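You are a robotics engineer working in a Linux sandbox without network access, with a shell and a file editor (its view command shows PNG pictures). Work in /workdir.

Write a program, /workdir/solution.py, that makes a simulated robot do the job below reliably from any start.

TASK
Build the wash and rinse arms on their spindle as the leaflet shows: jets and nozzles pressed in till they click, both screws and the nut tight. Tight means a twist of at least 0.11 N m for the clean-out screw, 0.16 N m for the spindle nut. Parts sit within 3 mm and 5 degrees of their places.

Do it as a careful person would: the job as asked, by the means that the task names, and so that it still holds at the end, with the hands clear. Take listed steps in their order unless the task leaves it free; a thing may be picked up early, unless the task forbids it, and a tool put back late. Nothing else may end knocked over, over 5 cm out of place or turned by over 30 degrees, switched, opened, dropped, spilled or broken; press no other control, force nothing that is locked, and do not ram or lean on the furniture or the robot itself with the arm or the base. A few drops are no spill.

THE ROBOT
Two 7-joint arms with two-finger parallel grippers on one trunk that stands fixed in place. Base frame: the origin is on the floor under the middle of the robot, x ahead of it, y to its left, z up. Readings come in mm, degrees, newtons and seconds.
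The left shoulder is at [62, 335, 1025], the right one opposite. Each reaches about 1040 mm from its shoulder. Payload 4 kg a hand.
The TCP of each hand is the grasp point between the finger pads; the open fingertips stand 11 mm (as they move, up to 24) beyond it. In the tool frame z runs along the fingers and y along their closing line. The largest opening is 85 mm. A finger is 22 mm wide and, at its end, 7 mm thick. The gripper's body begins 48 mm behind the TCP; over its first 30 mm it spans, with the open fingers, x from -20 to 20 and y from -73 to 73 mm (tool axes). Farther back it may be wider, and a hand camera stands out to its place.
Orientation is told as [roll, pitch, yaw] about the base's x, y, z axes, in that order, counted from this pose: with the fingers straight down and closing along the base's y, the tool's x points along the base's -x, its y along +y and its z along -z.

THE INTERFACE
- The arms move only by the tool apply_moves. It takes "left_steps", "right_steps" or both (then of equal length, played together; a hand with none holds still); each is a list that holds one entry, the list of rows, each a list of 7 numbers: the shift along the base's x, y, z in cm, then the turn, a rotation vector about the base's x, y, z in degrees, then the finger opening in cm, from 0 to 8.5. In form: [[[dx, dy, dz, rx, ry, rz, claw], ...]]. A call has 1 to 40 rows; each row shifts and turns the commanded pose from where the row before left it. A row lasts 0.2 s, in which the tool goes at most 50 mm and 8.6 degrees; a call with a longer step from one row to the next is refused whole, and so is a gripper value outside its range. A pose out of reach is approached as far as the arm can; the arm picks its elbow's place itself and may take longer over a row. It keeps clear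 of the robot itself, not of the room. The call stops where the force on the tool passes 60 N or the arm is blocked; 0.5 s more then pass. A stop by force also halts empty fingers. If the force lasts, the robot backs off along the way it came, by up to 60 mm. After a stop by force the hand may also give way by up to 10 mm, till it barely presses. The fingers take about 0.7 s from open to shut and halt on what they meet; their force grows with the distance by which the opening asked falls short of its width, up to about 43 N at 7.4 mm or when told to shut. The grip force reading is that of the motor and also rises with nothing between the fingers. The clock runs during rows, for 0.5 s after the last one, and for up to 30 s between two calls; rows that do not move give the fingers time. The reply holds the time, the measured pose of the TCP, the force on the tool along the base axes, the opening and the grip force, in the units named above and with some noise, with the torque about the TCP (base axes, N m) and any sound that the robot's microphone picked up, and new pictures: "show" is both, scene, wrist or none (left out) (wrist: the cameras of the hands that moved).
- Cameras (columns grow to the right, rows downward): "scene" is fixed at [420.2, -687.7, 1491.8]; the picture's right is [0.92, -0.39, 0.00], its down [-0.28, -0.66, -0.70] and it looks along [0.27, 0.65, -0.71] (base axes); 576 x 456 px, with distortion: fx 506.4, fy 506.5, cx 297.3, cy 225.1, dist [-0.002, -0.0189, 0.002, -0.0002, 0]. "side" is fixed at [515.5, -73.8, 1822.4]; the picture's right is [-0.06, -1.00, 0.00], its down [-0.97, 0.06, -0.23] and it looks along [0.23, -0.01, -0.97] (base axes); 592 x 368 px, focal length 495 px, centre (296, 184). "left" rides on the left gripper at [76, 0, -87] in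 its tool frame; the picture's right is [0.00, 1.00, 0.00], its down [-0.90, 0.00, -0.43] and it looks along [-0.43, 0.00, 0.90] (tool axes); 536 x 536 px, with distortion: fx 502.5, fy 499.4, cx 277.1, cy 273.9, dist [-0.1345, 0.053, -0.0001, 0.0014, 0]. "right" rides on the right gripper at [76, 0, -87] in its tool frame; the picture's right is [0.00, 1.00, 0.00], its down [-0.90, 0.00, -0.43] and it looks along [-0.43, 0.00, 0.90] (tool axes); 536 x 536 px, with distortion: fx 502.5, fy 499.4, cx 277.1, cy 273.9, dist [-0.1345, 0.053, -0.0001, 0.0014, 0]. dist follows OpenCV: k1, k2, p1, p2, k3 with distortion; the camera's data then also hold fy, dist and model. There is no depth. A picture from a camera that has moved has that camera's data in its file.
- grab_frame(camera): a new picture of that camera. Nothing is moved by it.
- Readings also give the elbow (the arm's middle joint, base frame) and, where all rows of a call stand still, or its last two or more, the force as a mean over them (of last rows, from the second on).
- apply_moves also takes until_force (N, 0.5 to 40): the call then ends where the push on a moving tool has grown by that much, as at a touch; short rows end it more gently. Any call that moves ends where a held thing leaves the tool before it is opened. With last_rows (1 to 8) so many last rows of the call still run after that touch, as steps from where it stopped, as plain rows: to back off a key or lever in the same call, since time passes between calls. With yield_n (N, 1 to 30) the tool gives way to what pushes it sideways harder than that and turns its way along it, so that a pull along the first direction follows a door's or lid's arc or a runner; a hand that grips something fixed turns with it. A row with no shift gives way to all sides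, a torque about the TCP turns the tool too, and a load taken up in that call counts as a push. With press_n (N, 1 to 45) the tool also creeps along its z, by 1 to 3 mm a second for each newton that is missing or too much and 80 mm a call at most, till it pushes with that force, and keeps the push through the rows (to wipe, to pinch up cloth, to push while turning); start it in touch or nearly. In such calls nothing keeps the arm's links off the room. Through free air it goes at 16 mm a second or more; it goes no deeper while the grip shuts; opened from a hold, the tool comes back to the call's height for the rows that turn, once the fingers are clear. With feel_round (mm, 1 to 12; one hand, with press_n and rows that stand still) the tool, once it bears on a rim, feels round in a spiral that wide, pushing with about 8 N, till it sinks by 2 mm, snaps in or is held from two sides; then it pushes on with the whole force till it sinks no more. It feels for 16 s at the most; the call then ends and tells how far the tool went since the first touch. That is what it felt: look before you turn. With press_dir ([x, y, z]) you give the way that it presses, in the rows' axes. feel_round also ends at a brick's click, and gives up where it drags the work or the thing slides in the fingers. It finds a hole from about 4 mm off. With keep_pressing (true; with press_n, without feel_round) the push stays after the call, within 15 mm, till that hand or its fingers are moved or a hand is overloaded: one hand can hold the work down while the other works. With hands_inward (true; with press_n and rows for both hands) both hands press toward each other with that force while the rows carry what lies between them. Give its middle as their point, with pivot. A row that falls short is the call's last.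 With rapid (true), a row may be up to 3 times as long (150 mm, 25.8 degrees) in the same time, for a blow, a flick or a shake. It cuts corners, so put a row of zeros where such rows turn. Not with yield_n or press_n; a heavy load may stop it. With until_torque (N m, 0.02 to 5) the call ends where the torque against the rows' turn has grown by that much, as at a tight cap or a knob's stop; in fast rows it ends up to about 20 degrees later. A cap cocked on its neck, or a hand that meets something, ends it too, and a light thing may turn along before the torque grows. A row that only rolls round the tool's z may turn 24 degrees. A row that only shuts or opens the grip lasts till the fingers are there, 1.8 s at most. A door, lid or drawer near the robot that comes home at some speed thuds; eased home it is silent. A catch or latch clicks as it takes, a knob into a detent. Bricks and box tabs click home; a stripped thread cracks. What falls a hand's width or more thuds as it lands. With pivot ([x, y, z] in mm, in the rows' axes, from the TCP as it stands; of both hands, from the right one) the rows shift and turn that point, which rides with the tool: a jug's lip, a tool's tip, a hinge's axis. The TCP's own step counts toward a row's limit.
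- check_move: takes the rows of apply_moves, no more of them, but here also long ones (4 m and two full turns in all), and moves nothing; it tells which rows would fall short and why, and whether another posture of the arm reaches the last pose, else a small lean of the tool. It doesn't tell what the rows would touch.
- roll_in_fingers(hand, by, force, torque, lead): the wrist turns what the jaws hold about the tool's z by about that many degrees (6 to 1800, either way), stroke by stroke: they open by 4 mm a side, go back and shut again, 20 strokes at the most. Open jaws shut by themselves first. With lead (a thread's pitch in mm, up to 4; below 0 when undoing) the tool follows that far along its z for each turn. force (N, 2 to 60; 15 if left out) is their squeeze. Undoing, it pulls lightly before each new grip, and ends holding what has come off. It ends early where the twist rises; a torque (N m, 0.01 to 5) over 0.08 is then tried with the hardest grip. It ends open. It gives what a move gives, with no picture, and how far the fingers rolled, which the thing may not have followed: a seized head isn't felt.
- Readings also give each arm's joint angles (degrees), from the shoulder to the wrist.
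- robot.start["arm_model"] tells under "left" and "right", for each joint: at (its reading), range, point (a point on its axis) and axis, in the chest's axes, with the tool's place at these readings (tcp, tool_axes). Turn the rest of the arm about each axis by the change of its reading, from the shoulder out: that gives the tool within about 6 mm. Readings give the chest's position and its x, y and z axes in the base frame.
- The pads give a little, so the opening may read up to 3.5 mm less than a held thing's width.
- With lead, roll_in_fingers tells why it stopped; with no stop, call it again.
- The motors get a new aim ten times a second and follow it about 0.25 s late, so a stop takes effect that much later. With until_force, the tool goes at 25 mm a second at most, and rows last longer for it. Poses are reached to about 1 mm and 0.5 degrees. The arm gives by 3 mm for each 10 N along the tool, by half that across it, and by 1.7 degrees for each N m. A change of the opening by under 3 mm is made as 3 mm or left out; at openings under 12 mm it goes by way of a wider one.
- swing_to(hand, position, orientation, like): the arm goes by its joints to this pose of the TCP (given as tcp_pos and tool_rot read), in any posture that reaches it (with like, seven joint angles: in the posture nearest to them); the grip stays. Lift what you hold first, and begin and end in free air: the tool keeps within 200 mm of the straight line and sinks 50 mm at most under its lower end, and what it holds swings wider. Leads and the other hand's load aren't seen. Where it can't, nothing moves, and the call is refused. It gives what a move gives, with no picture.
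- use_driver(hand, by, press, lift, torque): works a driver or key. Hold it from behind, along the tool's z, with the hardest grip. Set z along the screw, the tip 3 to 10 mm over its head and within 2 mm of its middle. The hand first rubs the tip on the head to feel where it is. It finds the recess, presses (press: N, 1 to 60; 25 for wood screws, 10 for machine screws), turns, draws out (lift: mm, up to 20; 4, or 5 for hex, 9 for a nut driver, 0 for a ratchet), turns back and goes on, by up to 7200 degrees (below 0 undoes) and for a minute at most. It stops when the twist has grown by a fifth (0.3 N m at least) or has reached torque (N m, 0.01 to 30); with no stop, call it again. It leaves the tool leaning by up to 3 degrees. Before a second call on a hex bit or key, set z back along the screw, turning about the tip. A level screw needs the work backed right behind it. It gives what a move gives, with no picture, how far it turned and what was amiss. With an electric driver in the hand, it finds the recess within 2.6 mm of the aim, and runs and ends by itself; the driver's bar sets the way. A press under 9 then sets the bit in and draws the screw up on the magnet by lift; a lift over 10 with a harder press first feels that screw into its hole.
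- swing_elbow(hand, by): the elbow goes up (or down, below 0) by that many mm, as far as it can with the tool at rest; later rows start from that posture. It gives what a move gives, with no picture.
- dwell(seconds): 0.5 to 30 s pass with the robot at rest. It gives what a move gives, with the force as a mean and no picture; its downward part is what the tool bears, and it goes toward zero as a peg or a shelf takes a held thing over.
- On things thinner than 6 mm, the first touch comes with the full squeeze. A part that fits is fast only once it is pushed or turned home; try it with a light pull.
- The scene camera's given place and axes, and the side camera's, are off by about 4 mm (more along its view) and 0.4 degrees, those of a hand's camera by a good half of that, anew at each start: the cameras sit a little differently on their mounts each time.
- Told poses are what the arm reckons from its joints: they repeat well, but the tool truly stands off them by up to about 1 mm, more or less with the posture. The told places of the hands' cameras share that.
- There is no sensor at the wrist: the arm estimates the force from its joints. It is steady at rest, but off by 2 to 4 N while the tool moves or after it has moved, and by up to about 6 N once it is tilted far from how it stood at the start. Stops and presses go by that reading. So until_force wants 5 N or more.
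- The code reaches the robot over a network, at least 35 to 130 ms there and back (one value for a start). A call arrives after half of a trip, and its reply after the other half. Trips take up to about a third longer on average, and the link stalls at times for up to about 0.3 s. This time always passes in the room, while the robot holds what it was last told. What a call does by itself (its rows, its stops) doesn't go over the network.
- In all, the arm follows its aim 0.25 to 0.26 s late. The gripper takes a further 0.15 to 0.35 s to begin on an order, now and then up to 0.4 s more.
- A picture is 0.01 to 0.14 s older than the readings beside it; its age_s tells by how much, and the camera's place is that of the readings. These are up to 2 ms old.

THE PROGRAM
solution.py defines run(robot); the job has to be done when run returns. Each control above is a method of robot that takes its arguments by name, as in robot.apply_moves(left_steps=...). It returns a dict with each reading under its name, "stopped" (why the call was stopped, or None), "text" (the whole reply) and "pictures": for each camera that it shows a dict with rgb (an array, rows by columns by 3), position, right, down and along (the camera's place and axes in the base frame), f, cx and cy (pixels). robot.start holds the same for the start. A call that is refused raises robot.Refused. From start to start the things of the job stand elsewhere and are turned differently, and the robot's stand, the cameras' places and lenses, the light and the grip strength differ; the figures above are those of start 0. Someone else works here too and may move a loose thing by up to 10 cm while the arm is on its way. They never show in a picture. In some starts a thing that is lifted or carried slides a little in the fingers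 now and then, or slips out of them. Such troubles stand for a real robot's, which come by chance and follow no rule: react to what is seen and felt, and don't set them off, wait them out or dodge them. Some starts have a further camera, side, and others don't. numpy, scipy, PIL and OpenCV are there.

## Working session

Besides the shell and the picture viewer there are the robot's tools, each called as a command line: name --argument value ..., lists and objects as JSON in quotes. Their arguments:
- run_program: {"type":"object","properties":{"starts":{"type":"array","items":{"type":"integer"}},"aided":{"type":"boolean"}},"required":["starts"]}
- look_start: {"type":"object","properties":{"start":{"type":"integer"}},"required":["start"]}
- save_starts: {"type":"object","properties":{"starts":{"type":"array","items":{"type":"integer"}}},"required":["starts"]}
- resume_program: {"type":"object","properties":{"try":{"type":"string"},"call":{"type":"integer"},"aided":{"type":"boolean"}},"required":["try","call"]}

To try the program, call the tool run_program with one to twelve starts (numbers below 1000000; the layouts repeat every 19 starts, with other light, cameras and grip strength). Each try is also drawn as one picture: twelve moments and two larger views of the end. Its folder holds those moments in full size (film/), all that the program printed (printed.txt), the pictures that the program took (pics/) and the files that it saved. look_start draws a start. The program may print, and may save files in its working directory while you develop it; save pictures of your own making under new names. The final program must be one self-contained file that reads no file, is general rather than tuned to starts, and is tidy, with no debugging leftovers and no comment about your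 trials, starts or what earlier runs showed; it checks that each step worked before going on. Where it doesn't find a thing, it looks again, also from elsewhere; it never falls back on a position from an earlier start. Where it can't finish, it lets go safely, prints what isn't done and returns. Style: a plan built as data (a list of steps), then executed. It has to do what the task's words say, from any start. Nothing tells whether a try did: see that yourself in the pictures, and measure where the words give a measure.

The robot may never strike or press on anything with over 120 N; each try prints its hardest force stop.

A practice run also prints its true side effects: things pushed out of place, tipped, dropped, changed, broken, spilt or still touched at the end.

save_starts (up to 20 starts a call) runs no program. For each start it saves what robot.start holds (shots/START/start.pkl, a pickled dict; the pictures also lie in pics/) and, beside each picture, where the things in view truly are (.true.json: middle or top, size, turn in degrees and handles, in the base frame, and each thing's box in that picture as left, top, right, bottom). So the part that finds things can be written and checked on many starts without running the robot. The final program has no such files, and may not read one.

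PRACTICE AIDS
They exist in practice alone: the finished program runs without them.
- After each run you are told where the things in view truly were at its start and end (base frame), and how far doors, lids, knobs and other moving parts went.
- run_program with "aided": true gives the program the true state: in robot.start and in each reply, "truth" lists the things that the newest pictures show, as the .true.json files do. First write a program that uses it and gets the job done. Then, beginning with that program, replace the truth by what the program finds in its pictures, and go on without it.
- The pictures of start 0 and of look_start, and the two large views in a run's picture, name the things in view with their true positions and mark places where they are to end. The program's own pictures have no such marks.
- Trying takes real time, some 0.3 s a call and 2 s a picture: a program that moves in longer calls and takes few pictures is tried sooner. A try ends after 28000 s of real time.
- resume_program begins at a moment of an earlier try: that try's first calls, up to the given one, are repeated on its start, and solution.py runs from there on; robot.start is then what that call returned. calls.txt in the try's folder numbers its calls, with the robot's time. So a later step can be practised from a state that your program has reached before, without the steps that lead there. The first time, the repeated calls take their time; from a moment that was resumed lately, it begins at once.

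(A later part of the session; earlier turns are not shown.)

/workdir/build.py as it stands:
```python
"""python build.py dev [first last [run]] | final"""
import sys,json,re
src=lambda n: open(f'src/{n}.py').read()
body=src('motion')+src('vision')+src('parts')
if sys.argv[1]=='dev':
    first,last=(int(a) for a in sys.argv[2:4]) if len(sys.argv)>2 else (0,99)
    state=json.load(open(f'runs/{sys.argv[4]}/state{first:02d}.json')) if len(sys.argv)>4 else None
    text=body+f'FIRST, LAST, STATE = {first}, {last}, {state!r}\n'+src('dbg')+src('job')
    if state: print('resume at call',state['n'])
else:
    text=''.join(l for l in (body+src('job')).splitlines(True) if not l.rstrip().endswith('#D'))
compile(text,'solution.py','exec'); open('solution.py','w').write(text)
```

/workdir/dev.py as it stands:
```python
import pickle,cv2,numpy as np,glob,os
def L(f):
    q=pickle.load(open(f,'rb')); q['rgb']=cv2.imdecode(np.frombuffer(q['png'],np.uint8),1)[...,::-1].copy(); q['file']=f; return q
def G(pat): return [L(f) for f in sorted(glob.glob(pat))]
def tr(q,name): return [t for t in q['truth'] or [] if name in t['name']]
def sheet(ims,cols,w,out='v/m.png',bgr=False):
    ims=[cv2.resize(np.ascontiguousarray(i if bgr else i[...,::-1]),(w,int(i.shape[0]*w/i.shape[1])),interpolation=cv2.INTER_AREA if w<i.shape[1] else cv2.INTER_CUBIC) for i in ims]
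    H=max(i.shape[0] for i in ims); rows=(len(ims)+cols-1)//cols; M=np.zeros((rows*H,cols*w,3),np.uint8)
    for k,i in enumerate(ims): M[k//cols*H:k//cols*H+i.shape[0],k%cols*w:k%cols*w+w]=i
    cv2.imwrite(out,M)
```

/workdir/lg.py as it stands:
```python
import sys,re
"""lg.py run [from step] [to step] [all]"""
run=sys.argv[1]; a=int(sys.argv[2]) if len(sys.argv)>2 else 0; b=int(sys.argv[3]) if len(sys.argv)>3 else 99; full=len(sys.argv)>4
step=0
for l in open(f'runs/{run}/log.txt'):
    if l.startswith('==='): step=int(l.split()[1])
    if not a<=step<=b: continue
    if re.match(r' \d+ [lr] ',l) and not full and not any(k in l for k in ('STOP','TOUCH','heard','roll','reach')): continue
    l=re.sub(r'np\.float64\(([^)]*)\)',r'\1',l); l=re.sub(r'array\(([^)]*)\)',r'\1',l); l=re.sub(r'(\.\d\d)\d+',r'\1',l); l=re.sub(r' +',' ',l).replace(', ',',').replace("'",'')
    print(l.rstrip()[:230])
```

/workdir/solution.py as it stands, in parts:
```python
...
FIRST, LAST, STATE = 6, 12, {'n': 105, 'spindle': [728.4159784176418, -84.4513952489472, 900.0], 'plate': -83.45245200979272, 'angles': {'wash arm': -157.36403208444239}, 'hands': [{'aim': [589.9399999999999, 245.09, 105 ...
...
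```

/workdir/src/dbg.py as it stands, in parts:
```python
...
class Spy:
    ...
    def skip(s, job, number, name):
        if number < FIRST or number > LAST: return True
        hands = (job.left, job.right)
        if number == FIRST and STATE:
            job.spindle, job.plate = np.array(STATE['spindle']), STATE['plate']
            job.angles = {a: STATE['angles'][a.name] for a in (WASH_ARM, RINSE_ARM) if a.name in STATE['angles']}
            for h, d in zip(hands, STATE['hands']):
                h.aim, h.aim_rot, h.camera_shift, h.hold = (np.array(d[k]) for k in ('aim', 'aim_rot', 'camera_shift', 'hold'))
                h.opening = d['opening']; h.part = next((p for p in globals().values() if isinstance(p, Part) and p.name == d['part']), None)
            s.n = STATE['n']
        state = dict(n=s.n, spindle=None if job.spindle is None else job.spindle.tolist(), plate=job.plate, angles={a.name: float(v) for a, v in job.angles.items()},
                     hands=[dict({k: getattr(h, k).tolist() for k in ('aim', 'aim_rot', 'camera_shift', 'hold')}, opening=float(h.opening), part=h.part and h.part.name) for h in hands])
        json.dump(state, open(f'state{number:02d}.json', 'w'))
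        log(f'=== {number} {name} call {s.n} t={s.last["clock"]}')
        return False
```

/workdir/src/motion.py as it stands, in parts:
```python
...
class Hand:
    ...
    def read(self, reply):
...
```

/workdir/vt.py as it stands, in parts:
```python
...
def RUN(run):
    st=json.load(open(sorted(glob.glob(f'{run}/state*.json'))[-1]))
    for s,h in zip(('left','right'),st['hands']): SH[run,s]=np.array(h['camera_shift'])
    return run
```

```bash
cd /workdir; python lg.py 019_start3 7 8 all | cut -c1-190;  python lg.py 019_start3 9 12 | cut -c1-170 | grep -v TRUE
```

```text
=== 7 wash jet call 145 t=414.9
 146 r 7 [599.4,-344.6,1030.1] [-0.5,34.8,179.7] F[-2.1,1.1,-0.3] Tz-0.06 w85.1 t417.7/232
find wash jet [([726.6,-313.7],0,0.55),([726.9,-364.0],0,0.55),([726.6,-263.6],0,0.54),([792.1,-313.6],0,0.52),([792.1,-363.8],0,0.51),([792.1,-263.4],0,0.5)]
 148 r 9 [726.2,-313.5,823.8] [-0.1,24.8,179.9] F[-0.4,3.0,-0.6] Tz-0.31 w26.4 t421.0/236
near [ 725.14 -314.52 769. ] 0.0 0.51 1.0
 TRUE wash jet [725.0,-315.0,759.0] -90.0 0 [748.0,769.0]
 150 r 2 [722.8,-314.6,799.8] [0.0,24.8,180.0] F[0.1,0.8,-1.2] Tz0.18 w26.4 t422.1/238
 151 r 4 {until_force: 9} [724.3,-314.2,787.3] [0.2,25.3,180.0] F[-1.0,0.5,0.0] Tz-0.17 w26.4 t424.2/239
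 152 r 1 [724.0,-314.0,787.0] [0.1,25.2,180.0] F[-0.2,-0.3,-0.2] Tz-0.1 w16.0 t425.4/241
 153 r 6 [723.4,-315.5,831.5] [-0.2,24.8,179.8] F[-1.6,2.7,-0.1] Tz-0.1 w16.0 t427.4/243
held wash jet shift [0.09 0.3 0. ] 0.5 [ 724.5 -315.1 813.5]
 TRUE wash jet [724.0,-316.0,803.0] -90.0 1 [793.0,814.0]
 155 r 12 [657.2,-111.5,892.0] [0.1,25.0,-159.2] F[-0.9,0.6,1.3] Tz-0.15 w16.0 t430.4/247
held wash jet shift [-0.49 0.02 0. ] 0.53 [ 657.7 -111. 874. ]
 TRUE wash jet [658.0,-112.0,864.0] -69.0 0 [853.0,874.0]
hole [728.9 -84.2 828. ] 22.3 0.45 [ 688.29 -100.87 823. ] [0. 0. 0.] 0.44
 TRUE wash arm [729.0,-85.0,811.0] -158.0 0 [795.0,828.0]
 157 r 2 [688.0,-101.4,883.5] [0.2,24.9,-159.2] F[-3.6,-0.1,0.9] Tz0.06 w16.0 t431.7/250
 158 r 4 [687.9,-101.7,864.8] [0.2,24.9,-159.2] F[-1.1,1.8,-0.1] Tz-0.2 w16.0 t433.1/252
 159 r 1 [687.9,-101.7,865.2] [0.1,25.0,-159.3] F[-1.1,1.8,-0.1] Tz-0.2 w16.0 t433.8/253
 160 r 1 [687.9,-101.7,865.2] [0.2,25.0,-159.3] F[-1.2,1.8,0.0] Tz-0.2 w16.0 t434.7/254
 161 r 1 [687.5,-100.8,865.3] [-0.2,25.3,-159.5] F[-0.2,0.6,0.0] Tz-0.15 w16.0 t435.5/255
miss [-0.19 0.69 24.3 ]
 162 r 19 {until_force: 6} [687.0,-101.1,857.2] [-0.2,25.3,-159.4] F[-0.7,0.6,0.6] Tz-0.19 w16.0 t437.8/259 TOUCH
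 163 r 13 {until_force: 6} [686.9,-101.1,852.8] [-0.2,25.3,-159.4] F[-0.8,1.5,1.8] Tz-0.12 w16.0 t439.9/264 TOUCH
 164 r 10 {until_force: 6} [687.3,-100.9,852.8] [-0.2,25.4,-159.4] F[-1.7,2.2,2.0] Tz-0.27 w16.0 t441.3/268 TOUCH
entered 0.8 [-0.4 0.6 11.8]
 TRUE wash jet [688.0,-101.0,825.0] -69.0 0 [814.0,835.0]
 TRUE wash arm [730.0,-85.0,811.0] -159.0 0 [795.0,828.0]
 166 r 2 [687.0,-100.9,851.7] [-0.2,25.4,-159.4] F[-2.5,1.7,5.0] Tz-0.27 w16.0 t442.4/271
 167 r 2 [686.6,-101.1,851.0] [-0.1,25.5,-159.3] F[-5.0,1.1,8.2] Tz-0.26 w16.0 t443.3/273
 168 r 2 [686.4,-100.8,850.2] [-0.2,25.5,-159.4] F[-6.3,1.1,12.5] Tz-0.33 w16.0 t444.3/275
 169 r 2 [686.3,-100.6,849.9] [-0.1,25.7,-159.4] F[-6.3,0.4,15.1] Tz-0.33 w16.0 t445.3/277
 170 r 2 [685.9,-101.3,849.1] [-0.2,25.7,-159.5] F[-4.8,-0.3,17.2] Tz-0.14 w16.0 t446.2/280 heard: snap
 171 r 3 [686.4,-100.9,850.0] [-0.3,24.8,-159.5] F[-2.0,0.9,2.3] Tz-0.08 w16.0 t447.4/283
 TRUE wash jet [688.0,-101.0,822.0] -69.0 3 [811.0,833.0]
 TRUE wash arm [729.0,-85.0,812.0] -159.0 3 [788.0,837.0]
 173 r 1 [686.3,-100.9,849.8] [-0.3,24.7,-159.6] F[0.4,2.0,-0.7] Tz-0.08 w25.3 t449.1/286
 174 r 3 [687.7,-101.4,871.2] [-0.3,24.8,-159.6] F[0.2,3.1,-1.6] Tz-0.23 w25.3 t450.2/287
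 TRUE wash jet [688.0,-100.0,824.0] -69.0 0 [813.0,834.0]
 TRUE wash arm [729.0,-85.0,811.0] -159.0 0 [795.0,828.0]
CLICKED True
 176 r 1 [688.2,-101.1,896.5] [-0.2,25.3,-159.5] F[-1.6,1.6,0.3] Tz-0.24 w25.3 t451.1/289
=== 8 wash jet call 176 t=451.1
 177 r 10 [599.9,-345.2,1029.7] [-0.1,35.0,179.9] F[-0.2,3.9,0.7] Tz-0.42 w85.1 t453.6/291
find wash jet [([726.6,-364.0],0,0.55),([726.3,-263.7],0,0.54),([791.9,-313.7],0,0.52),([792.0,-363.9],0,0.51),([791.8,-263.4],0,0.5)]
 179 r 8 [726.1,-363.9,824.0] [0.0,25.0,-179.8] F[0.9,1.3,-0.9] Tz-0.04 w26.0 t456.2/294
near [ 725.05 -364.61 769. ] 0.0 0.5 1.0
 TRUE wash jet [725.0,-365.0,759.0] -90.0 0 [748.0,769.0]
 181 r 2 [722.8,-364.1,799.2] [0.0,25.0,-179.8] F[-0.2,1.9,0.2] Tz0.04 w26.0 t457.3/296
 182 r 4 {until_force: 9} [723.7,-364.3,786.6] [0.0,24.9,179.7] F[-0.8,2.9,1.4] Tz-0.19 w26.0 t458.7/297
 183 r 1 [723.8,-364.3,786.6] [0.0,25.0,179.7] F[-0.8,2.9,1.6] Tz-0.2 w16.0 t460.0/298
 184 r 6 [723.4,-365.2,831.3] [0.0,24.9,-179.9] F[-0.2,1.4,-0.8] Tz0.0 w16.0 t461.8/301
held wash jet shift [0. 0.1 0. ] 0.5 [ 724.6 -365.1 813.7]
 TRUE wash jet [724.0,-365.0,803.0] -90.0 0 [793.0,814.0]
 186 r 13 [631.2,-122.4,891.6] [-0.1,25.0,-159.5] F[-0.3,2.4,-0.7] Tz-0.34 w16.0 t465.1/305
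held wash jet shift [0.26 0.01 0. ] 0.54 [ 632.6 -121.8 874. ]
 TRUE wash jet [633.0,-122.0,864.0] -69.0 0 [853.0,874.0]
hole [730. -83.4 828. ] 21.2 0.48 [ 662.71 -109.28 823. ] [-0.2 0.1 0. ] 0.47
 TRUE wash arm [729.0,-85.0,811.0] -159.0 0 [795.0,828.0]
 188 r 2 [662.1,-109.5,883.1] [-0.1,24.9,-159.5] F[-1.7,-0.2,0.0] Tz-0.06 w16.0 t466.3/308
 189 r 4 [660.7,-109.5,864.4] [-0.1,24.9,-159.5] F[-0.6,1.1,1.8] Tz-0.1 w16.0 t467.7/309
 190 r 1 [661.8,-110.1,864.7] [-0.1,24.9,-159.6] F[-1.6,1.5,1.5] Tz-0.09 w16.0 t468.4/310
 191 r 1 [661.7,-110.1,864.8] [-0.1,24.9,-159.6] F[-1.7,1.5,1.6] Tz-0.09 w16.0 t469.2/311
 192 r 1 [661.3,-110.3,864.3] [0.2,25.2,-159.5] F[-1.1,0.7,-0.2] Tz-0.07 w16.0 t470.0/312
miss [ 0.04 -0.43 23.71]
 193 r 18 {until_force: 6} [661.1,-110.5,853.2] [0.3,25.2,-159.4] F[-0.5,1.6,0.2] Tz-0.28 w16.0 t472.6/316 TOUCH
 194 r 11 {until_force: 6} [660.6,-109.6,850.5] [0.3,25.2,-159.4] F[-1.9,3.0,2.2] Tz-0.36 w16.0 t474.4/320 TOUCH
 195 r 9 {until_force: 6} [660.0,-110.3,848.9] [0.3,25.3,-159.4] F[-1.8,1.7,0.7] Tz-0.22 w16.0 t475.8/323 TOUCH
 196 r 8 {until_force: 6} [660.2,-110.4,848.7] [0.3,25.1,-159.4] F[-3.8,0.4,2.3] Tz-0.23 w16.0 t477.0/326 TOUCH
entered -2.9 [-1.1 -0.6 8.1]
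 TRUE wash jet [661.0,-110.0,821.0] -69.0 0 [810.0,832.0]
 TRUE wash arm [729.0,-85.0,813.0] -159.0 4 [786.0,840.0]
 198 r 2 [659.9,-110.1,848.3] [0.3,25.1,-159.4] F[-6.0,0.1,4.9] Tz-0.28 w16.0 t478.0/329
 199 r 2 [659.7,-109.7,847.8] [0.4,25.2,-159.3] F[-6.7,-1.2,9.0] Tz-0.25 w16.0 t479.0/331
 200 r 2 [659.4,-109.6,847.3] [0.4,25.4,-159.3] F[-6.1,-0.8,12.0] Tz-0.2 w16.0 t480.0/333
 201 r 2 [659.4,-109.6,846.9] [0.2,25.5,-159.3] F[-7.0,-1.9,16.5] Tz-0.17 w16.0 t480.9/335
 202 r 2 [659.5,-110.2,846.2] [0.1,25.7,-159.3] F[-5.7,-0.8,18.8] Tz-0.13 w16.0 t481.9/337
 203 r 2 [658.8,-110.1,845.7] [0.2,25.8,-159.3] F[-8.2,-1.9,25.0] Tz-0.22 w16.0 t482.9/339 heard: snap
 204 r 4 [659.6,-110.4,846.9] [0.0,24.9,-159.4] F[-3.7,0.6,3.4] Tz-0.12 w16.0 t484.2/342
 TRUE wash jet [661.0,-110.0,819.0] -69.0 4 [808.0,830.0]
 TRUE wash arm [729.0,-85.0,813.0] -159.0 4 [785.0,840.0]
 206 r 1 [659.4,-110.5,847.2] [0.0,24.9,-159.4] F[-0.3,0.4,1.7] Tz-0.06 w25.3 t486.1/347
 207 r 3 [661.6,-109.5,868.1] [-0.1,25.0,-159.4] F[0.2,0.0,-1.8] Tz-0.06 w25.3 t487.4/349
 TRUE wash jet [663.0,-110.0,824.0] -69.0 0 [813.0,834.0]
 TRUE wash arm [730.0,-84.0,811.0] -159.0 0 [795.0,828.0]
CLICKED True
 209 r 1 [661.7,-109.9,893.3] [0.0,25.1,-159.3] F[-0.7,1.2,-2.7] Tz-0.14 w25.3 t488.4/350
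=== 9 wash jet call 209 t=488.4
find wash jet [([726.1,-263.6],0,0.54),([791.6,-313.5],0,0.51),([791.7,-363.7],0,0.51),([791.5,-263.3],0,0.51)]
near [ 724.74 -264.49 769. ] 0.0 0.51 1.0
held wash jet shift [0.24 0.34 0. ] 0.52 [ 725. -264.4 813.9]
held wash jet shift [ 0.25 -0.95 0. ] 0.53 [ 607. -130.8 874.2]
hole [730.5 -83.7 828. ] 20.9 0.52 [ 636.79 -119.31 823. ] [-0.2 -0. 0. ] 0.46
miss [ 0.59 -0.26 24.9 ]
 226 r 19 {until_force: 6} [633.7,-120.3,847.3] [0.1,24.6,-159.1] F[-2.7,-1.1,2.4] Tz-0.05 w16.0 t510.8/382 TOUCH
 227 r 7 {until_force: 6} [633.4,-120.4,845.8] [0.1,24.6,-159.2] F[-4.7,-0.4,2.6] Tz-0.05 w16.0 t512.4/386 TOUCH
 228 r 6 {until_force: 6} [633.2,-120.0,845.7] [0.1,24.7,-159.1] F[-4.8,-0.3,4.1] Tz-0.06 w16.0 t514.0/389 TOUCH
entered -5.8 [-1.5 -0.6 5.2]
 237 r 2 [631.7,-119.0,840.6] [0.2,25.8,-159.0] F[-9.9,-2.0,29.4] Tz-0.14 w16.0 t521.8/407 heard: snap
CLICKED True
=== 10 wash jet call 243 t=527.7
plate [730.5 -82.9 786. ] -83.3 0.42
arm wash arm 135.9 0.39 expected 135.6
plate [730.4 -83.1 786. ] -83.3 0.44
arm wash arm 203.2 0.4 expected 200.6
find wash jet [([792.1,-313.7],0,0.52),([792.2,-364.0],0,0.51),([792.0,-263.5],0,0.5)]
near [ 789.67 -314.4 769. ] 0.0 0.5 1.0
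held wash jet shift [ 0.24 -0.06 0. ] 0.49 [ 790.3 -314.2 814.3]
held wash jet shift [-0.42 0.48 0. ] 0.53 [ 660.2 -111.8 875. ]
hole [729.1 -84.5 828. ] 203.2 0.44 [ 688.81 -101.86 823. ] [ 0.1 -0. 0. ] 0.47
miss [-0.28 -0.06 23.99]
 271 r 18 {until_force: 6} [686.1,-103.2,852.2] [0.1,24.9,-159.1] F[-1.6,2.3,0.8] Tz-0.14 w16.0 t582.0/519 TOUCH
 272 r 10 {until_force: 6} [686.1,-103.2,852.1] [0.1,24.9,-159.1] F[-0.3,1.6,-0.6] Tz-0.08 w16.0 t583.4/522 TOUCH
entered 0.6 [-1. -0.3 11.6]
 277 r 2 [685.9,-103.7,849.2] [0.2,25.5,-159.0] F[-2.3,-1.8,12.1] Tz0.18 w16.0 t587.4/532 heard: snap
CLICKED True
=== 11 wash jet call 283 t=592.0
find wash jet [([792.0,-363.9],0,0.51),([791.9,-263.4],0,0.5)]
near [ 789.94 -364.48 769. ] 0.0 0.48 1.0
held wash jet shift [ 0.06 -0.06 0. ] 0.49 [ 789. -364.6 813.8]
held wash jet shift [-0.32 0.02 0. ] 0.54 [ 633.2 -123.6 874.5]
hole [729.7 -83.7 828. ] 204.1 0.49 [ 663.68 -113.33 823. ] [-0.4 -0.2 0. ] 0.47
miss [ 0.03 0.65 24.3 ]
 300 r 19 {until_force: 6} [661.1,-113.9,850.5] [0.0,25.1,-159.4] F[-1.4,0.0,2.7] Tz-0.01 w16.0 t616.3/567 TOUCH
 301 r 9 {until_force: 6} [660.7,-113.9,849.6] [0.1,25.1,-159.4] F[-1.0,1.0,2.7] Tz-0.05 w16.0 t617.9/570 TOUCH
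entered -2.1 [-1.4 -0. 8.9]
 307 r 2 [659.9,-113.6,847.0] [-0.1,25.6,-159.5] F[-7.9,-1.7,20.1] Tz-0.15 w16.0 t622.9/580 heard: snap
CLICKED True
=== 12 wash jet call 313 t=628.7
find wash jet [([791.7,-263.4],0,0.5)]
near [ 789.82 -264.12 769. ] 0.0 0.47 1.0
held wash jet shift [0.3 0.1 0. ] 0.49 [ 790.1 -263.9 813.7]
held wash jet shift [-0.69 -0.24 0. ] 0.53 [ 607.9 -135.9 874. ]
hole [729.9 -83.4 828. ] 203.4 0.51 [ 637.59 -123.29 823. ] [-0.5 -0.1 0. ] 0.46
miss [ 0.19 0.09 23.81]
 327 r 18 {until_force: 6} [635.9,-123.6,854.1] [0.1,25.1,-159.5] F[-2.0,1.3,1.3] Tz-0.04 w16.0 t648.6/613 TOUCH
 328 r 11 {until_force: 6} [634.9,-124.4,848.1] [0.2,25.0,-159.4] F[-2.6,0.1,2.9] Tz-0.14 w16.0 t651.0/619 TOUCH
 329 r 7 {until_force: 6} [635.0,-124.4,848.1] [0.2,24.9,-159.4] F[-3.9,-0.5,4.7] Tz0.0 w16.0 t652.4/622 TOUCH
entered -4.1 [-1.3 -0.8 6.9]
 333 r 2 [634.6,-124.4,845.7] [0.3,25.3,-159.4] F[-7.8,-2.5,15.0] Tz-0.05 w16.0 t655.4/628 heard: snap
CLICKED True
```

```bash
cd /workdir && head -3 runs/019_start3/calls.txt; tail -2 runs/019_start3/calls.txt; python - <<'E'
p='src/dbg.py'; s=open(p).read()
s=s.replace("""        if number < FIRST or number > LAST: return True
""","""        fresh = s.start['clock'] < 1
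        if (number < FIRST and not fresh) or number > LAST + 1: return True
""").replace("if number == FIRST and STATE:","if number == FIRST and STATE and not fresh:").replace("""        return False
""","""        return number > LAST
""")
open(p,'w').write(s)
E
python build.py dev 12 20 019_start3
```

```text
1 8.5 s swing_to
2 9.3 s apply_moves
3 9.3 s grab_frame
338 659.7 s grab_frame
339 660.5 s apply_moves
resume at call 313
```

resume_program --try "019_start3" --call 313 --aided true

```text
start 3: the program ran to its end; ended at 1007 s after 266 calls; force stops 0; side effects: none; picture: runs/020_start3/film.png
truly, at the start (base frame, mm): spindle stand middle [729.0, -85.0, 820.0], turned -83.0 degrees; thrust washer middle [658.0, 345.0, 752.0], turned -90.0 degrees; bearing bush middle [657.0, 287.0, 765.0], turned -90.0 degrees; wash arm middle [811.0, 232.0, 764.0], turned -90.0 degrees; arm spacer middle [657.0, 233.0, 759.0], turned -90.0 degrees; rinse arm middle [737.0, 233.0, 760.0], turned -90.0 degrees; top washer middle [657.0, 179.0, 752.0], turned -90.0 degrees; clean-out screw middle [790.0, -420.0, 765.0], turned -90.0 degrees; clean-out screw middle [725.0, -420.0, 765.0], turned -90.0 degrees; wash jet middle [790.0, -265.0, 759.0], turned -90.0 degrees; wash jet middle [790.0, -315.0, 759.0], turned -90.0 degrees; wash jet middle [790.0, -365.0, 759.0], turned -90.0 degrees; wash jet middle [725.0, -265.0, 759.0], turned -90.0 degrees; wash jet middle [725.0, -315.0, 759.0], turned -90.0 degrees; wash jet middle [725.0, -365.0, 759.0], turned -90.0 degrees; rinse nozzle middle [660.0, -265.0, 758.0], turned -90.0 degrees
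truly, at the end (base frame, mm): spindle stand middle [729.0, -85.0, 820.0], turned -83.0 degrees; thrust washer middle [729.0, -84.0, 790.0], turned -88.0 degrees; bearing bush middle [729.0, -84.0, 812.0], turned -82.0 degrees; wash arm middle [729.0, -84.0, 811.0], turned 23.0 degrees; arm spacer middle [729.0, -85.0, 840.0], turned -123.0 degrees; rinse arm middle [729.0, -85.0, 863.0], turned 118.0 degrees; top washer middle [657.0, 179.0, 752.0], turned -90.0 degrees; clean-out screw middle [845.0, -35.0, 827.0], turned 111.0 degrees; clean-out screw middle [613.0, -134.0, 827.0], turned -69.0 degrees; wash jet middle [637.0, -124.0, 824.0], turned -69.0 degrees; wash jet middle [689.0, -102.0, 824.0], turned -70.0 degrees; wash jet middle [663.0, -113.0, 824.0], turned -70.0 degrees; wash jet middle [821.0, -45.0, 824.0], turned 114.0 degrees; wash jet middle [769.0, -67.0, 824.0], turned 113.0 degrees; wash jet middle [795.0, -56.0, 824.0], turned 114.0 degrees; rinse nozzle middle [676.0, 14.0, 874.0], turned 103.0 degrees
The arms are built.
```

```bash
cd /workdir; python lg.py 020_start3 13 14 | cut -c1-170; python lg.py 020_start3 15 15 all | cut -c1-170;  python lg.py 020_start3 16 20 | cut -c1-170
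```

```text
=== 13 arm spacer call 341 t=662.0
find arm spacer [([657.1,233.6],0,0.52)]
near [657.25 233.17 770. ] 0.0 0.49 1.0
 TRUE arm spacer [657.0,233.0,759.0] -90.0 0 [748.0,770.0]
held arm spacer shift [-0.4 -0.06 0. ] 0.56 [656.3 233.3 815.3]
 TRUE arm spacer [656.0,233.0,804.0] -90.0 0 [793.0,815.0]
held arm spacer shift [-0.59 0.76 0. ] 0.6 [728.3 -83.6 934.3]
 TRUE arm spacer [729.0,-84.0,923.0] -122.0 0 [912.0,934.0]
spindle [728.4 -83.2 786. ] -84.2 0.49 [728.48 -84.29 900. ] 0.53
lowered -0.2
 TRUE arm spacer [729.0,-85.0,840.0] -122.0 0 [829.0,851.0]
 TRUE spindle stand [729.0,-85.0,820.0] -83.0 0 [740.0,900.0]
=== 14 rinse arm call 360 t=688.2
find rinse arm [([736.9,233.0],90,0.6)]
near [736.74 233.57 772. ] 89.7 0.57 1.0
 TRUE rinse arm [737.0,233.0,760.0] -90.0 0 [748.0,772.0]
held rinse arm shift [0.34 0.67 0. ] 0.49 [737.4 233.7 816.5]
 TRUE rinse arm [737.0,233.0,805.0] -90.0 0 [793.0,817.0]
held rinse arm shift [ 0.81 -0.23 0. ] 0.42 [728.8 -85.2 936.3]
 TRUE rinse arm [729.0,-85.0,924.0] -47.0 1 [911.0,938.0]
spindle [728.7 -83.8 786. ] -84.3 0.4 [728.54 -84.6 900. ] 0.53
lowered -0.2
 TRUE rinse arm [729.0,-85.0,863.0] -47.0 0 [851.0,875.0]
 TRUE spindle stand [729.0,-85.0,820.0] -83.0 0 [740.0,900.0]
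arm -47.30 0.34
=== 15 rinse nozzle call 377 t=714.4
 378 l 9 [589.8,245.3,1049.7] [0.0,35.0,-179.8] F[0.4,-1.2,0.9] Tz0.16 w85.1 t717.7/107
 379 r 9 [639.3,-38.7,929.5] [-0.1,9.9,-159.5] F[-1.4,1.3,0.7] Tz-0.11 w0.0 t720.0/109
 380 r 9 {until_force: 7} [638.7,-39.2,884.1] [-0.1,9.8,-159.5] F[-0.5,1.8,1.2] Tz-0.05 w0.0 t722.4/111
 381 r 11 {until_force: 14} [663.1,-8.8,884.4] [-0.1,9.8,-159.5] F[-2.0,1.1,-0.3] Tz0.01 w0.0 t725.4/119
 382 r 5 [659.2,-12.0,935.1] [-0.1,9.9,-159.4] F[-1.7,3.4,-0.9] Tz-0.2 w0.0 t727.0/121
 383 r 6 [674.2,-105.0,1035.0] [0.2,35.3,-159.3] F[-0.3,1.6,-0.1] Tz-0.13 w84.7 t728.8/123
plate [730.2 -82.8 786. ] -83.6 0.4
arm rinse arm -62.7 0.45 expected -62.0
 TRUE rinse arm [729.0,-85.0,863.0] -63.0 0 [851.0,875.0]
 TRUE spindle stand [729.0,-85.0,820.0] -83.0 0 [740.0,900.0]
 385 r 7 [599.1,-345.0,1030.3] [-0.2,34.9,-179.8] F[0.5,1.3,-0.4] Tz-0.15 w84.7 t731.4/126
 386 l 10 [687.9,-4.6,943.5] [0.1,34.8,117.3] F[-0.3,0.6,2.1] Tz0.06 w42.0 t734.0/128
bar [729.1 -83.7 875. ] -62.9 0.37
 388 l 1 [688.2,-4.6,918.4] [0.0,34.9,117.2] F[2.2,-0.8,0.1] Tz-0.16 w42.0 t735.1/129
bar [729.1 -84. 875. ] -62.9 0.38
 390 l 7 {until_force: 8} [688.1,-4.4,885.9] [0.0,34.9,117.3] F[1.5,0.8,3.3] Tz-0.16 w42.0 t737.3/132
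 391 l 1 [688.0,-4.2,885.8] [0.1,34.8,117.3] F[1.4,1.0,3.4] Tz-0.1 w18.1 t739.1/136
 392 r 1 [600.3,-344.9,1030.3] [-0.2,34.8,-179.8] F[0.4,2.3,-0.3] Tz-0.3 w84.7 t739.9/138
find rinse nozzle [([661.3,-414.3],0,0.65),([661.0,-264.1],0,0.6),([661.1,-364.0],0,0.59),([660.9,-314.2],0,0.57)]
 394 r 8 [658.2,-414.1,824.2] [0.2,30.1,-179.9] F[-0.9,0.4,-2.0] Tz-0.13 w24.3 t742.4/147
near [ 659.95 -414.1 768. ] 0.0 0.66 1.0
 TRUE rinse nozzle [660.0,-265.0,758.0] -90.0 0 [748.0,768.0]
 396 r 2 [655.7,-413.4,799.0] [0.2,30.1,-180.0] F[0.7,3.2,0.7] Tz-0.3 w24.3 t743.6/151
 397 r 4 {until_force: 9} [655.9,-414.2,784.3] [0.2,30.1,-180.0] F[-1.0,0.9,-0.4] Tz0.03 w24.3 t744.9/155
 398 r 1 [655.8,-414.2,784.0] [0.2,30.0,-180.0] F[-1.0,1.6,0.1] Tz-0.04 w14.1 t746.4/159
 399 r 6 [655.7,-414.4,830.1] [0.1,30.1,180.0] F[-0.4,2.2,-1.1] Tz-0.14 w14.1 t748.3/166
held rinse nozzle shift [-0.56 0.3 0. ] 0.71 [ 659.3 -414.1 814.1]
 TRUE rinse nozzle [660.0,-265.0,758.0] -90.0 0 [748.0,768.0]
 401 r 14 [733.7,-144.0,937.8] [0.2,29.7,-163.9] F[-0.8,2.3,0.2] Tz-0.11 w14.1 t752.5/181
held rinse nozzle shift [ 0.04 -0.08 0. ] 0.75 [ 737.1 -142.9 921.8]
 TRUE rinse nozzle [660.0,-265.0,758.0] -90.0 0 [748.0,768.0]
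hole [728.9 -83.5 875. ] -63.0 0.37 [ 755.64 -135.2 872. ] [0.3 0. 0. ] 0.43
 TRUE rinse arm [729.0,-84.0,863.0] -63.0 0 [851.0,875.0]
 403 r 2 [751.3,-137.1,929.9] [-0.2,29.9,-164.0] F[-1.3,0.5,-0.3] Tz-0.1 w14.1 t753.8/186
 404 r 4 [751.8,-137.0,911.7] [-0.2,29.9,-164.0] F[0.2,0.1,1.8] Tz-0.25 w14.1 t755.2/190
 405 r 1 [752.7,-136.8,911.2] [-0.2,29.9,-164.0] F[-0.9,-0.4,1.6] Tz-0.14 w14.1 t756.0/193
 406 r 1 [751.5,-136.6,911.0] [0.3,30.2,-163.8] F[-0.9,-0.9,0.4] Tz-0.06 w14.1 t756.7/195
 407 r 1 [752.6,-135.8,910.7] [0.2,30.2,-163.8] F[-1.5,0.4,0.2] Tz-0.27 w14.1 t757.5/197
miss [ 0.46 0.59 22.71]
 408 r 17 {until_force: 6} [752.3,-136.3,906.0] [0.2,30.2,-163.8] F[-0.8,1.1,3.1] Tz-0.12 w14.1 t759.4/204 TOUCH
 409 r 14 {until_force: 6} [752.9,-136.5,905.3] [-0.1,29.9,-164.0] F[-1.5,0.6,3.0] Tz-0.17 w14.1 t761.1/211 TOUCH
entered 5.3 [ 0.7 -0.1 17.3]
 TRUE rinse nozzle [660.0,-265.0,758.0] -90.0 0 [748.0,768.0]
 TRUE rinse arm [729.0,-85.0,863.0] -63.0 0 [851.0,875.0]
 411 r 3 {press_n: 6,press_dir: [0,0,-1],feel_round: 2} [751.9,-136.7,903.4] [0.0,30.4,-163.4] F[-1.1,4.4,2.6] Tz-0.32 w14.1 t778.4/279 the right tool went since the firs
felt [-0.2 -0.2 15.4]
 TRUE rinse nozzle [660.0,-265.0,758.0] -90.0 0 [748.0,768.0]
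 TRUE rinse arm [729.0,-85.0,863.0] -63.0 1 [850.0,876.0]
 413 r 2 [751.6,-136.8,903.2] [0.0,30.7,-164.3] F[-0.9,1.1,7.9] Tz0.01 w14.1 t779.4/284
 414 r 2 [751.8,-136.8,903.0] [0.0,30.9,-164.3] F[-1.8,0.6,11.3] Tz-0.02 w14.1 t780.4/287
 415 r 2 [751.7,-137.2,902.2] [-0.1,31.1,-164.4] F[-1.4,0.7,14.1] Tz-0.02 w14.1 t781.4/290
 416 r 2 [751.8,-137.1,901.9] [0.0,31.2,-164.4] F[-2.5,0.4,16.6] Tz-0.02 w14.1 t782.3/293
 417 r 2 [751.8,-137.4,901.4] [-0.1,31.4,-164.4] F[-2.6,1.3,19.6] Tz-0.06 w14.1 t783.3/296
 418 r 2 [751.6,-137.3,900.3] [-0.1,31.6,-164.4] F[-2.2,2.0,21.0] Tz-0.07 w14.1 t784.3/299
 419 r 2 [751.7,-137.4,900.0] [-0.1,31.7,-164.4] F[-3.4,1.4,23.9] Tz-0.02 w14.1 t785.2/301
 420 r 2 [751.7,-137.4,896.5] [-0.2,31.9,-164.4] F[-3.7,2.9,25.0] Tz-0.01 w14.1 t786.2/304 heard: snap
 421 r 4 [751.4,-137.4,897.0] [0.0,30.8,-164.6] F[1.1,2.4,5.2] Tz-0.07 w14.1 t787.6/308
 TRUE rinse nozzle [660.0,-265.0,758.0] -90.0 0 [748.0,768.0]
 TRUE rinse arm [729.0,-85.0,863.0] -63.0 2 [847.0,880.0]
 423 r 1 [751.3,-137.4,897.7] [0.1,30.9,-164.5] F[-1.8,3.0,3.4] Tz-0.27 w23.2 t789.4/315
 424 r 3 [750.0,-139.3,913.6] [0.1,30.1,-164.5] F[-1.9,1.5,-0.7] Tz-0.28 w23.6 t790.7/319
 TRUE rinse nozzle [660.0,-265.0,758.0] -90.0 0 [748.0,768.0]
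 TRUE rinse arm [729.0,-85.0,863.0] -63.0 0 [850.0,876.0]
CLICKED True
 426 r 1 [750.3,-139.0,938.6] [0.1,30.0,-164.5] F[-3.2,0.7,-1.0] Tz-0.32 w23.2 t791.7/323
=== 16 rinse nozzle call 426 t=791.7
find rinse nozzle [([660.9,-263.9],0,0.61),([661.4,-363.9],0,0.6),([660.7,-314.1],0,0.58)]
near [ 659.81 -264.37 768. ] 0.0 0.67 1.0
 TRUE rinse nozzle [660.0,-265.0,758.0] -90.0 0 [748.0,768.0]
held rinse nozzle shift [0.06 0.1 0. ] 0.7 [ 659.8 -263.7 812.1]
 TRUE rinse nozzle [660.0,-264.0,803.0] -90.0 0 [793.0,813.0]
held rinse nozzle shift [-0.65 0.04 0. ] 0.73 [ 761.3 -187. 921.8]
 TRUE rinse nozzle [762.0,-188.0,912.0] -78.0 0 [902.0,923.0]
hole [729.3 -84. 875. ] -62.8 0.47 [ 780.69 -183.24 872. ] [0.2 0.4 0. ] 0.45
 TRUE rinse arm [729.0,-85.0,863.0] -63.0 0 [850.0,876.0]
miss [-0.4 0.06 23.12]
 443 r 17 {until_force: 6} [777.5,-184.4,904.4] [-0.2,30.0,-168.3] F[-1.2,1.2,1.5] Tz-0.01 w14.1 t813.6/394 TOUCH
 444 r 13 {until_force: 6} [777.8,-184.5,903.0] [-0.2,30.0,-168.3] F[-0.7,0.9,1.8] Tz-0.05 w14.1 t815.4/399 TOUCH
 445 r 12 {until_force: 6} [777.7,-184.3,902.3] [-0.2,30.3,-168.3] F[-1.2,0.8,1.8] Tz-0.03 w14.1 t817.1/403 TOUCH
entered 2.0 [ 0.5 -0.1 14. ]
 TRUE rinse nozzle [782.0,-184.0,877.0] -78.0 4 [866.0,887.0]
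 TRUE rinse arm [729.0,-85.0,863.0] -62.0 2 [847.0,880.0]
 454 r 2 [778.4,-183.7,894.1] [0.2,31.1,-168.1] F[-4.3,0.2,18.5] Tz-0.07 w14.1 t824.9/426 heard: snap
 TRUE rinse nozzle [782.0,-184.0,870.0] -78.0 4 [860.0,881.0]
 TRUE rinse arm [729.0,-85.0,863.0] -62.0 2 [846.0,880.0]
 TRUE rinse nozzle [782.0,-184.0,871.0] -78.0 4 [861.0,882.0]
 TRUE rinse arm [729.0,-85.0,863.0] -62.0 2 [847.0,879.0]
CLICKED True
=== 17 let go of the rinse arm call 460 t=829.7
=== 18 rinse nozzle call 464 t=837.5
plate [730.1 -83. 786. ] -83.3 0.38
arm rinse arm -94.5 0.41 expected -94.4
 TRUE rinse arm [729.0,-85.0,863.0] -94.0 2 [847.0,880.0]
 TRUE spindle stand [729.0,-85.0,820.0] -83.0 0 [740.0,900.0]
plate [730.2 -82.9 786. ] -83.5 0.4
arm rinse arm -242.1 0.41 expected -242.0
 TRUE rinse arm [729.0,-85.0,864.0] 117.0 2 [846.0,881.0]
 TRUE spindle stand [729.0,-85.0,820.0] -83.0 0 [740.0,900.0]
bar [728.2 -83.7 875. ] -242.7 0.32
bar [727.9 -83.3 875. ] -242.7 0.31
find rinse nozzle [([660.9,-364.3],0,0.6),([660.8,-314.1],0,0.58)]
near [ 659.81 -364.18 768. ] 0.0 0.67 1.0
 TRUE rinse nozzle [677.0,15.0,870.0] 102.0 4 [860.0,881.0]
held rinse nozzle shift [0.16 0.16 0. ] 0.71 [ 660.4 -364. 812.7]
 TRUE rinse nozzle [677.0,15.0,870.0] 102.0 4 [860.0,881.0]
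held rinse nozzle shift [-0.13 -0.21 0. ] 0.75 [ 737.7 -141.2 921.7]
 TRUE rinse nozzle [677.0,15.0,870.0] 102.0 4 [860.0,881.0]
hole [728.7 -83.8 875. ] -242.5 0.31 [ 755.91 -135.26 872. ] [0.5 0. 0. ] 0.42
 TRUE rinse arm [729.0,-85.0,864.0] 117.0 2 [846.0,881.0]
miss [-0.09 -0.06 22.71]
 498 r 17 {until_force: 6} [751.3,-136.4,909.0] [0.1,30.0,-163.7] F[-1.5,0.6,1.8] Tz-0.16 w14.1 t899.3/577 TOUCH
 499 r 15 {until_force: 6} [752.1,-136.4,906.7] [0.0,30.0,-163.7] F[-0.5,1.2,0.5] Tz-0.16 w14.1 t901.3/583 TOUCH
 500 r 14 {until_force: 6} [752.1,-136.5,906.3] [0.0,30.3,-163.8] F[-0.6,0.9,0.7] Tz-0.16 w14.1 t903.0/590 TOUCH
entered 5.7 [ 0.6 -0. 17.7]
 TRUE rinse nozzle [676.0,14.0,874.0] 102.0 3 [864.0,885.0]
 TRUE rinse arm [729.0,-85.0,863.0] 118.0 0 [851.0,875.0]
felt [ 1.1 -0.2 16.1]
 TRUE rinse nozzle [677.0,14.0,876.0] 102.0 4 [865.0,886.0]
 TRUE rinse arm [729.0,-85.0,863.0] 118.0 1 [850.0,876.0]
 TRUE rinse nozzle [677.0,14.0,878.0] 102.0 4 [867.0,888.0]
 TRUE rinse arm [729.0,-85.0,863.0] 118.0 2 [848.0,879.0]
 524 r 10 {until_force: 6} [764.8,-133.1,913.7] [-0.2,10.0,-164.0] F[-2.3,0.9,0.0] Tz0.08 w0.0 t942.6/761 TOUCH
 538 r 2 [765.6,-133.0,912.0] [-0.1,11.8,-164.2] F[-1.9,1.5,3.5] Tz0.06 w0.0 t956.7/809 STOP hand): the arm was blocked; the commanded pose is
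 TRUE rinse nozzle [676.0,13.0,879.0] 102.0 4 [868.0,889.0]
 TRUE rinse arm [729.0,-85.0,863.0] 118.0 2 [847.0,880.0]
CLICKED False
=== 19 rinse nozzle call 541 t=958.8
find rinse nozzle [([660.8,-313.7],0,0.59)]
near [ 659.77 -313.85 768. ] 0.0 0.67 1.0
 TRUE rinse nozzle [676.0,13.0,879.0] 102.0 4 [868.0,889.0]
held rinse nozzle shift [-0.24 0.1 0. ] 0.7 [ 659.4 -313.9 812.1]
 TRUE rinse nozzle [677.0,13.0,878.0] 102.0 4 [868.0,889.0]
held rinse nozzle shift [0. 0. 0.] 0.73 [ 762.9 -187.8 920.3]
 TRUE rinse nozzle [677.0,14.0,878.0] 102.0 4 [868.0,889.0]
hole [729.2 -84.3 875. ] -242.1 0.46 [ 781.95 -183.25 872. ] [0.3 0. 0. ] 0.44
 TRUE rinse arm [729.0,-85.0,863.0] 118.0 2 [847.0,879.0]
miss [-0.43 0.47 23. ]
 558 r 17 {until_force: 6} [777.9,-184.4,901.5] [-0.1,30.0,-168.0] F[-0.1,0.7,1.1] Tz-0.19 w14.1 t982.3/895 TOUCH
 559 r 10 {until_force: 6} [778.0,-184.3,901.5] [-0.1,30.0,-168.0] F[0.0,1.0,1.2] Tz-0.2 w14.1 t983.8/899 TOUCH
entered 0.7 [-0.3 -0.1 12.7]
 TRUE rinse nozzle [676.0,13.0,880.0] 102.0 4 [869.0,891.0]
 TRUE rinse arm [729.0,-85.0,864.0] 118.0 3 [846.0,881.0]
 569 r 2 [778.2,-184.0,894.8] [-0.2,31.5,-168.0] F[-1.0,0.5,21.3] Tz-0.19 w14.1 t992.6/928 heard: snap
 TRUE rinse nozzle [676.0,13.0,880.0] 102.0 4 [869.0,890.0]
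 TRUE rinse arm [729.0,-85.0,864.0] 118.0 2 [846.0,881.0]
 TRUE rinse nozzle [676.0,13.0,880.0] 103.0 4 [869.0,890.0]
 TRUE rinse arm [729.0,-85.0,864.0] 118.0 3 [846.0,881.0]
CLICKED True
=== 20 let go of the rinse arm call 575 t=998.1
```

```bash
cd /workdir && python lg.py 020_start3 18 18 all | cut -c1-200 | sed -n '22,200p' | grep -v TRUE; grep -n "since the first" runs/020_start3/log.txt | cut -c150-400; python - <<'E'
from vt import *
run=RUN('runs/020_start3')
qs=[q for q in G(run+'/p*.pkl') if any(t in q['file'] for t in ('entered','felt','pressed','done')) and int(os.path.basename(q['file'])[1:4])>400]
ims=[]
for q in qs:
    im=np.ascontiguousarray(q['rgb'][200:470,142:412]); im=cv2.resize(im,(400,400),interpolation=cv2.INTER_CUBIC)
    cv2.putText(im,os.path.basename(q['file'])[:-4],(5,20),0,0.6,(255,255,0),2); ims.append(im)
sheet(ims,5,380)
E
```

```text
 479 l 10 [686.4,-5.3,942.8] [-0.1,34.9,117.9] F[0.2,0.3,-1.7] Tz-0.01 w42.4 t877.5/521
bar [728.2 -83.7 875. ] -242.7 0.32
 481 l 1 [687.5,-4.9,918.3] [-0.1,34.8,117.4] F[2.1,-1.1,-1.3] Tz-0.03 w42.4 t878.7/523
bar [727.9 -83.3 875. ] -242.7 0.31
 483 l 7 {until_force: 8} [686.4,-3.0,885.9] [-0.1,34.8,117.5] F[2.3,-2.2,1.9] Tz-0.08 w42.4 t880.8/525
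 484 l 1 [686.5,-3.0,886.2] [0.3,35.1,117.3] F[2.5,-1.8,1.5] Tz-0.17 w18.1 t882.7/528
 485 r 1 [600.2,-344.8,1029.9] [-0.1,35.2,-180.0] F[-1.0,0.1,0.0] Tz0.12 w85.1 t883.5/530
find rinse nozzle [([660.9,-364.3],0,0.6),([660.8,-314.1],0,0.58)]
 487 r 7 [657.8,-363.4,823.4] [0.1,29.9,179.9] F[-0.5,2.2,0.6] Tz-0.14 w24.3 t885.8/537
near [ 659.81 -364.18 768. ] 0.0 0.67 1.0
 489 r 2 [655.4,-364.4,799.0] [0.0,29.9,179.8] F[-1.5,1.6,0.7] Tz-0.06 w24.3 t886.9/541
 490 r 4 {until_force: 9} [655.7,-363.9,784.7] [0.1,29.9,179.9] F[-1.4,1.3,2.2] Tz0.01 w24.3 t888.3/544
 491 r 1 [655.4,-364.7,784.6] [0.1,29.9,179.8] F[0.3,1.8,2.5] Tz-0.09 w14.1 t889.9/548
 492 r 6 [655.8,-364.2,829.3] [0.0,29.9,-179.7] F[-0.6,0.4,-1.4] Tz-0.08 w14.1 t891.6/553
held rinse nozzle shift [0.16 0.16 0. ] 0.71 [ 660.4 -364. 812.7]
 494 r 13 [733.4,-142.4,938.3] [0.0,30.0,-163.7] F[0.2,2.2,0.6] Tz-0.07 w14.1 t895.0/564
held rinse nozzle shift [-0.13 -0.21 0. ] 0.75 [ 737.7 -141.2 921.7]
hole [728.7 -83.8 875. ] -242.5 0.31 [ 755.91 -135.26 872. ] [0.5 0. 0. ] 0.42
 496 r 2 [752.2,-136.6,929.8] [0.0,30.0,-163.8] F[-2.0,2.6,0.5] Tz-0.2 w14.1 t896.3/568
 497 r 4 [751.5,-136.5,911.3] [0.1,30.0,-163.7] F[-1.1,1.0,-1.1] Tz-0.05 w14.1 t897.6/572
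miss [-0.09 -0.06 22.71]
 498 r 17 {until_force: 6} [751.3,-136.4,909.0] [0.1,30.0,-163.7] F[-1.5,0.6,1.8] Tz-0.16 w14.1 t899.3/577 TOUCH
 499 r 15 {until_force: 6} [752.1,-136.4,906.7] [0.0,30.0,-163.7] F[-0.5,1.2,0.5] Tz-0.16 w14.1 t901.3/583 TOUCH
 500 r 14 {until_force: 6} [752.1,-136.5,906.3] [0.0,30.3,-163.8] F[-0.6,0.9,0.7] Tz-0.16 w14.1 t903.0/590 TOUCH
entered 5.7 [ 0.6 -0. 17.7]
 502 r 3 {press_n: 6,press_dir: [0,0,-1],feel_round: 2} [752.6,-136.6,904.7] [-0.1,30.2,-165.1] F[-3.2,0.9,5.8] Tz-0.15 w14.1 t920.2/666 the right tool went since the first touch: [0.3,-0.1,-1.2]
felt [ 1.1 -0.2 16.1]
 504 r 2 [752.6,-136.8,904.6] [-0.2,30.6,-164.1] F[-3.6,2.3,7.8] Tz-0.32 w14.1 t921.3/672
 505 r 2 [752.6,-136.7,904.4] [-0.2,30.7,-164.0] F[-5.0,1.8,10.9] Tz-0.3 w14.1 t922.3/676
 506 r 2 [752.7,-136.5,904.1] [-0.2,30.9,-164.0] F[-6.3,1.1,14.4] Tz-0.28 w14.1 t923.2/680
 507 r 2 [752.9,-136.6,903.6] [-0.1,31.1,-164.0] F[-5.9,1.6,17.8] Tz-0.39 w14.1 t924.2/684
 508 r 2 [753.7,-136.4,902.0] [0.0,30.9,-164.0] F[-2.6,0.1,19.5] Tz-0.21 w14.1 t925.2/688
 509 r 2 [753.8,-136.6,901.2] [0.0,31.1,-164.0] F[-3.3,-0.5,21.7] Tz-0.12 w14.1 t926.1/691
 510 r 2 [753.9,-136.4,900.4] [0.0,31.3,-164.0] F[-4.2,-0.5,24.6] Tz-0.24 w14.1 t927.1/695
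 511 r 2 [754.4,-136.2,897.6] [-0.1,31.4,-164.0] F[-4.1,0.5,26.7] Tz-0.27 w14.1 t928.1/699
 512 r 2 [754.5,-136.4,895.9] [-0.3,31.5,-164.1] F[-3.1,0.2,26.4] Tz-0.27 w14.1 t929.0/703
 513 r 2 [754.5,-136.4,895.8] [-0.3,31.6,-164.1] F[-4.2,-0.6,30.1] Tz-0.22 w14.1 t930.0/707
 514 r 2 [754.5,-136.3,895.7] [-0.3,31.7,-164.0] F[-5.4,-1.1,33.5] Tz-0.24 w14.1 t931.0/711
 515 r 2 [754.5,-136.4,895.7] [-0.4,31.9,-164.0] F[-5.2,-0.5,35.4] Tz-0.25 w14.1 t931.9/715
 516 r 2 [754.5,-136.4,895.6] [-0.4,32.0,-164.0] F[-5.7,-0.8,36.5] Tz-0.25 w14.1 t932.9/720
 517 r 2 [754.5,-136.3,895.6] [-0.4,32.0,-164.0] F[-6.2,-1.1,37.5] Tz-0.23 w14.1 t933.9/724
 518 r 2 [754.5,-136.4,895.5] [-0.5,32.2,-164.0] F[-5.7,-0.4,38.3] Tz-0.26 w14.1 t934.8/728
 519 r 7 [754.0,-136.4,896.7] [-0.3,30.6,-164.2] F[0.3,4.4,8.0] Tz-0.52 w14.1 t936.8/737
 521 r 1 [754.3,-137.3,897.6] [-0.2,30.7,-164.2] F[-2.2,0.5,3.6] Tz-0.28 w23.2 t938.5/745
 522 r 3 [752.7,-138.7,914.2] [-0.2,30.0,-164.2] F[-2.5,2.9,-0.9] Tz-0.4 w23.2 t939.8/750
 523 r 3 [764.5,-133.1,913.9] [-0.2,9.9,-164.0] F[-1.7,0.0,2.5] Tz0.08 w0.0 t941.1/756
 524 r 10 {until_force: 6} [764.8,-133.1,913.7] [-0.2,10.0,-164.0] F[-2.3,0.9,0.0] Tz0.08 w0.0 t942.6/761 TOUCH
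 525 r 2 [764.8,-133.1,913.6] [-0.2,10.2,-164.0] F[-3.0,1.0,2.5] Tz0.07 w0.0 t943.6/764
 526 r 2 [764.9,-132.9,913.4] [0.1,10.1,-164.0] F[-3.8,0.7,6.8] Tz0.11 w0.0 t944.6/767
 527 r 2 [764.9,-133.1,913.2] [0.1,10.3,-164.0] F[-2.3,1.0,9.1] Tz0.05 w0.0 t945.5/770
 528 r 2 [765.1,-132.9,913.1] [0.2,10.4,-164.0] F[-3.7,0.0,11.4] Tz0.06 w0.0 t946.5/773
 529 r 2 [764.9,-133.2,912.7] [0.1,10.5,-164.1] F[-2.5,0.7,14.6] Tz0.04 w0.0 t947.5/776
 530 r 2 [765.0,-133.0,912.2] [0.1,10.5,-164.1] F[-4.2,-0.5,18.1] Tz0.06 w0.0 t948.4/779
 531 r 2 [765.0,-133.1,911.8] [0.1,10.7,-164.1] F[-4.0,0.3,20.2] Tz0.05 w0.0 t949.4/783
 532 r 2 [765.1,-133.4,911.6] [0.0,10.8,-164.1] F[-5.0,0.0,23.3] Tz0.06 w0.0 t950.4/786
 533 r 2 [765.3,-133.2,911.4] [0.0,10.9,-164.1] F[-6.2,-0.4,26.7] Tz0.05 w0.0 t951.3/789
 534 r 2 [765.1,-133.3,911.4] [0.0,11.2,-164.2] F[-4.0,-0.3,30.7] Tz0.02 w0.0 t952.3/793
 535 r 2 [765.2,-133.2,911.2] [0.0,11.3,-164.2] F[-4.8,-0.4,33.8] Tz0.01 w0.0 t953.3/796
 536 r 2 [765.2,-133.2,911.1] [0.0,11.5,-164.2] F[-4.7,0.1,36.6] Tz0.01 w0.0 t954.2/800
 537 r 2 [765.0,-133.1,911.0] [0.0,11.6,-164.2] F[-4.7,-0.5,39.8] Tz0.01 w0.0 t955.2/803
 538 r 2 [765.6,-133.0,912.0] [-0.1,11.8,-164.2] F[-1.9,1.5,3.5] Tz0.06 w0.0 t956.7/809 STOP hand): the arm was blocked; the commanded pose is
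 539 r 3 [765.9,-133.4,934.9] [0.0,11.8,-164.2] F[-0.8,1.0,1.1] Tz0.02 w0.0 t958.0/814
CLICKED False
 541 r 1 [766.0,-132.6,959.6] [0.0,11.8,-164.2] F[-0.5,2.3,-0.2] Tz-0.29 w0.0 t958.8/818
.4/279 the right tool went since the first touch: [-1.0, -0.4, -2.1] 
0.2/666 the right tool went since the first touch: [0.3, -0.1, -1.2] 
```

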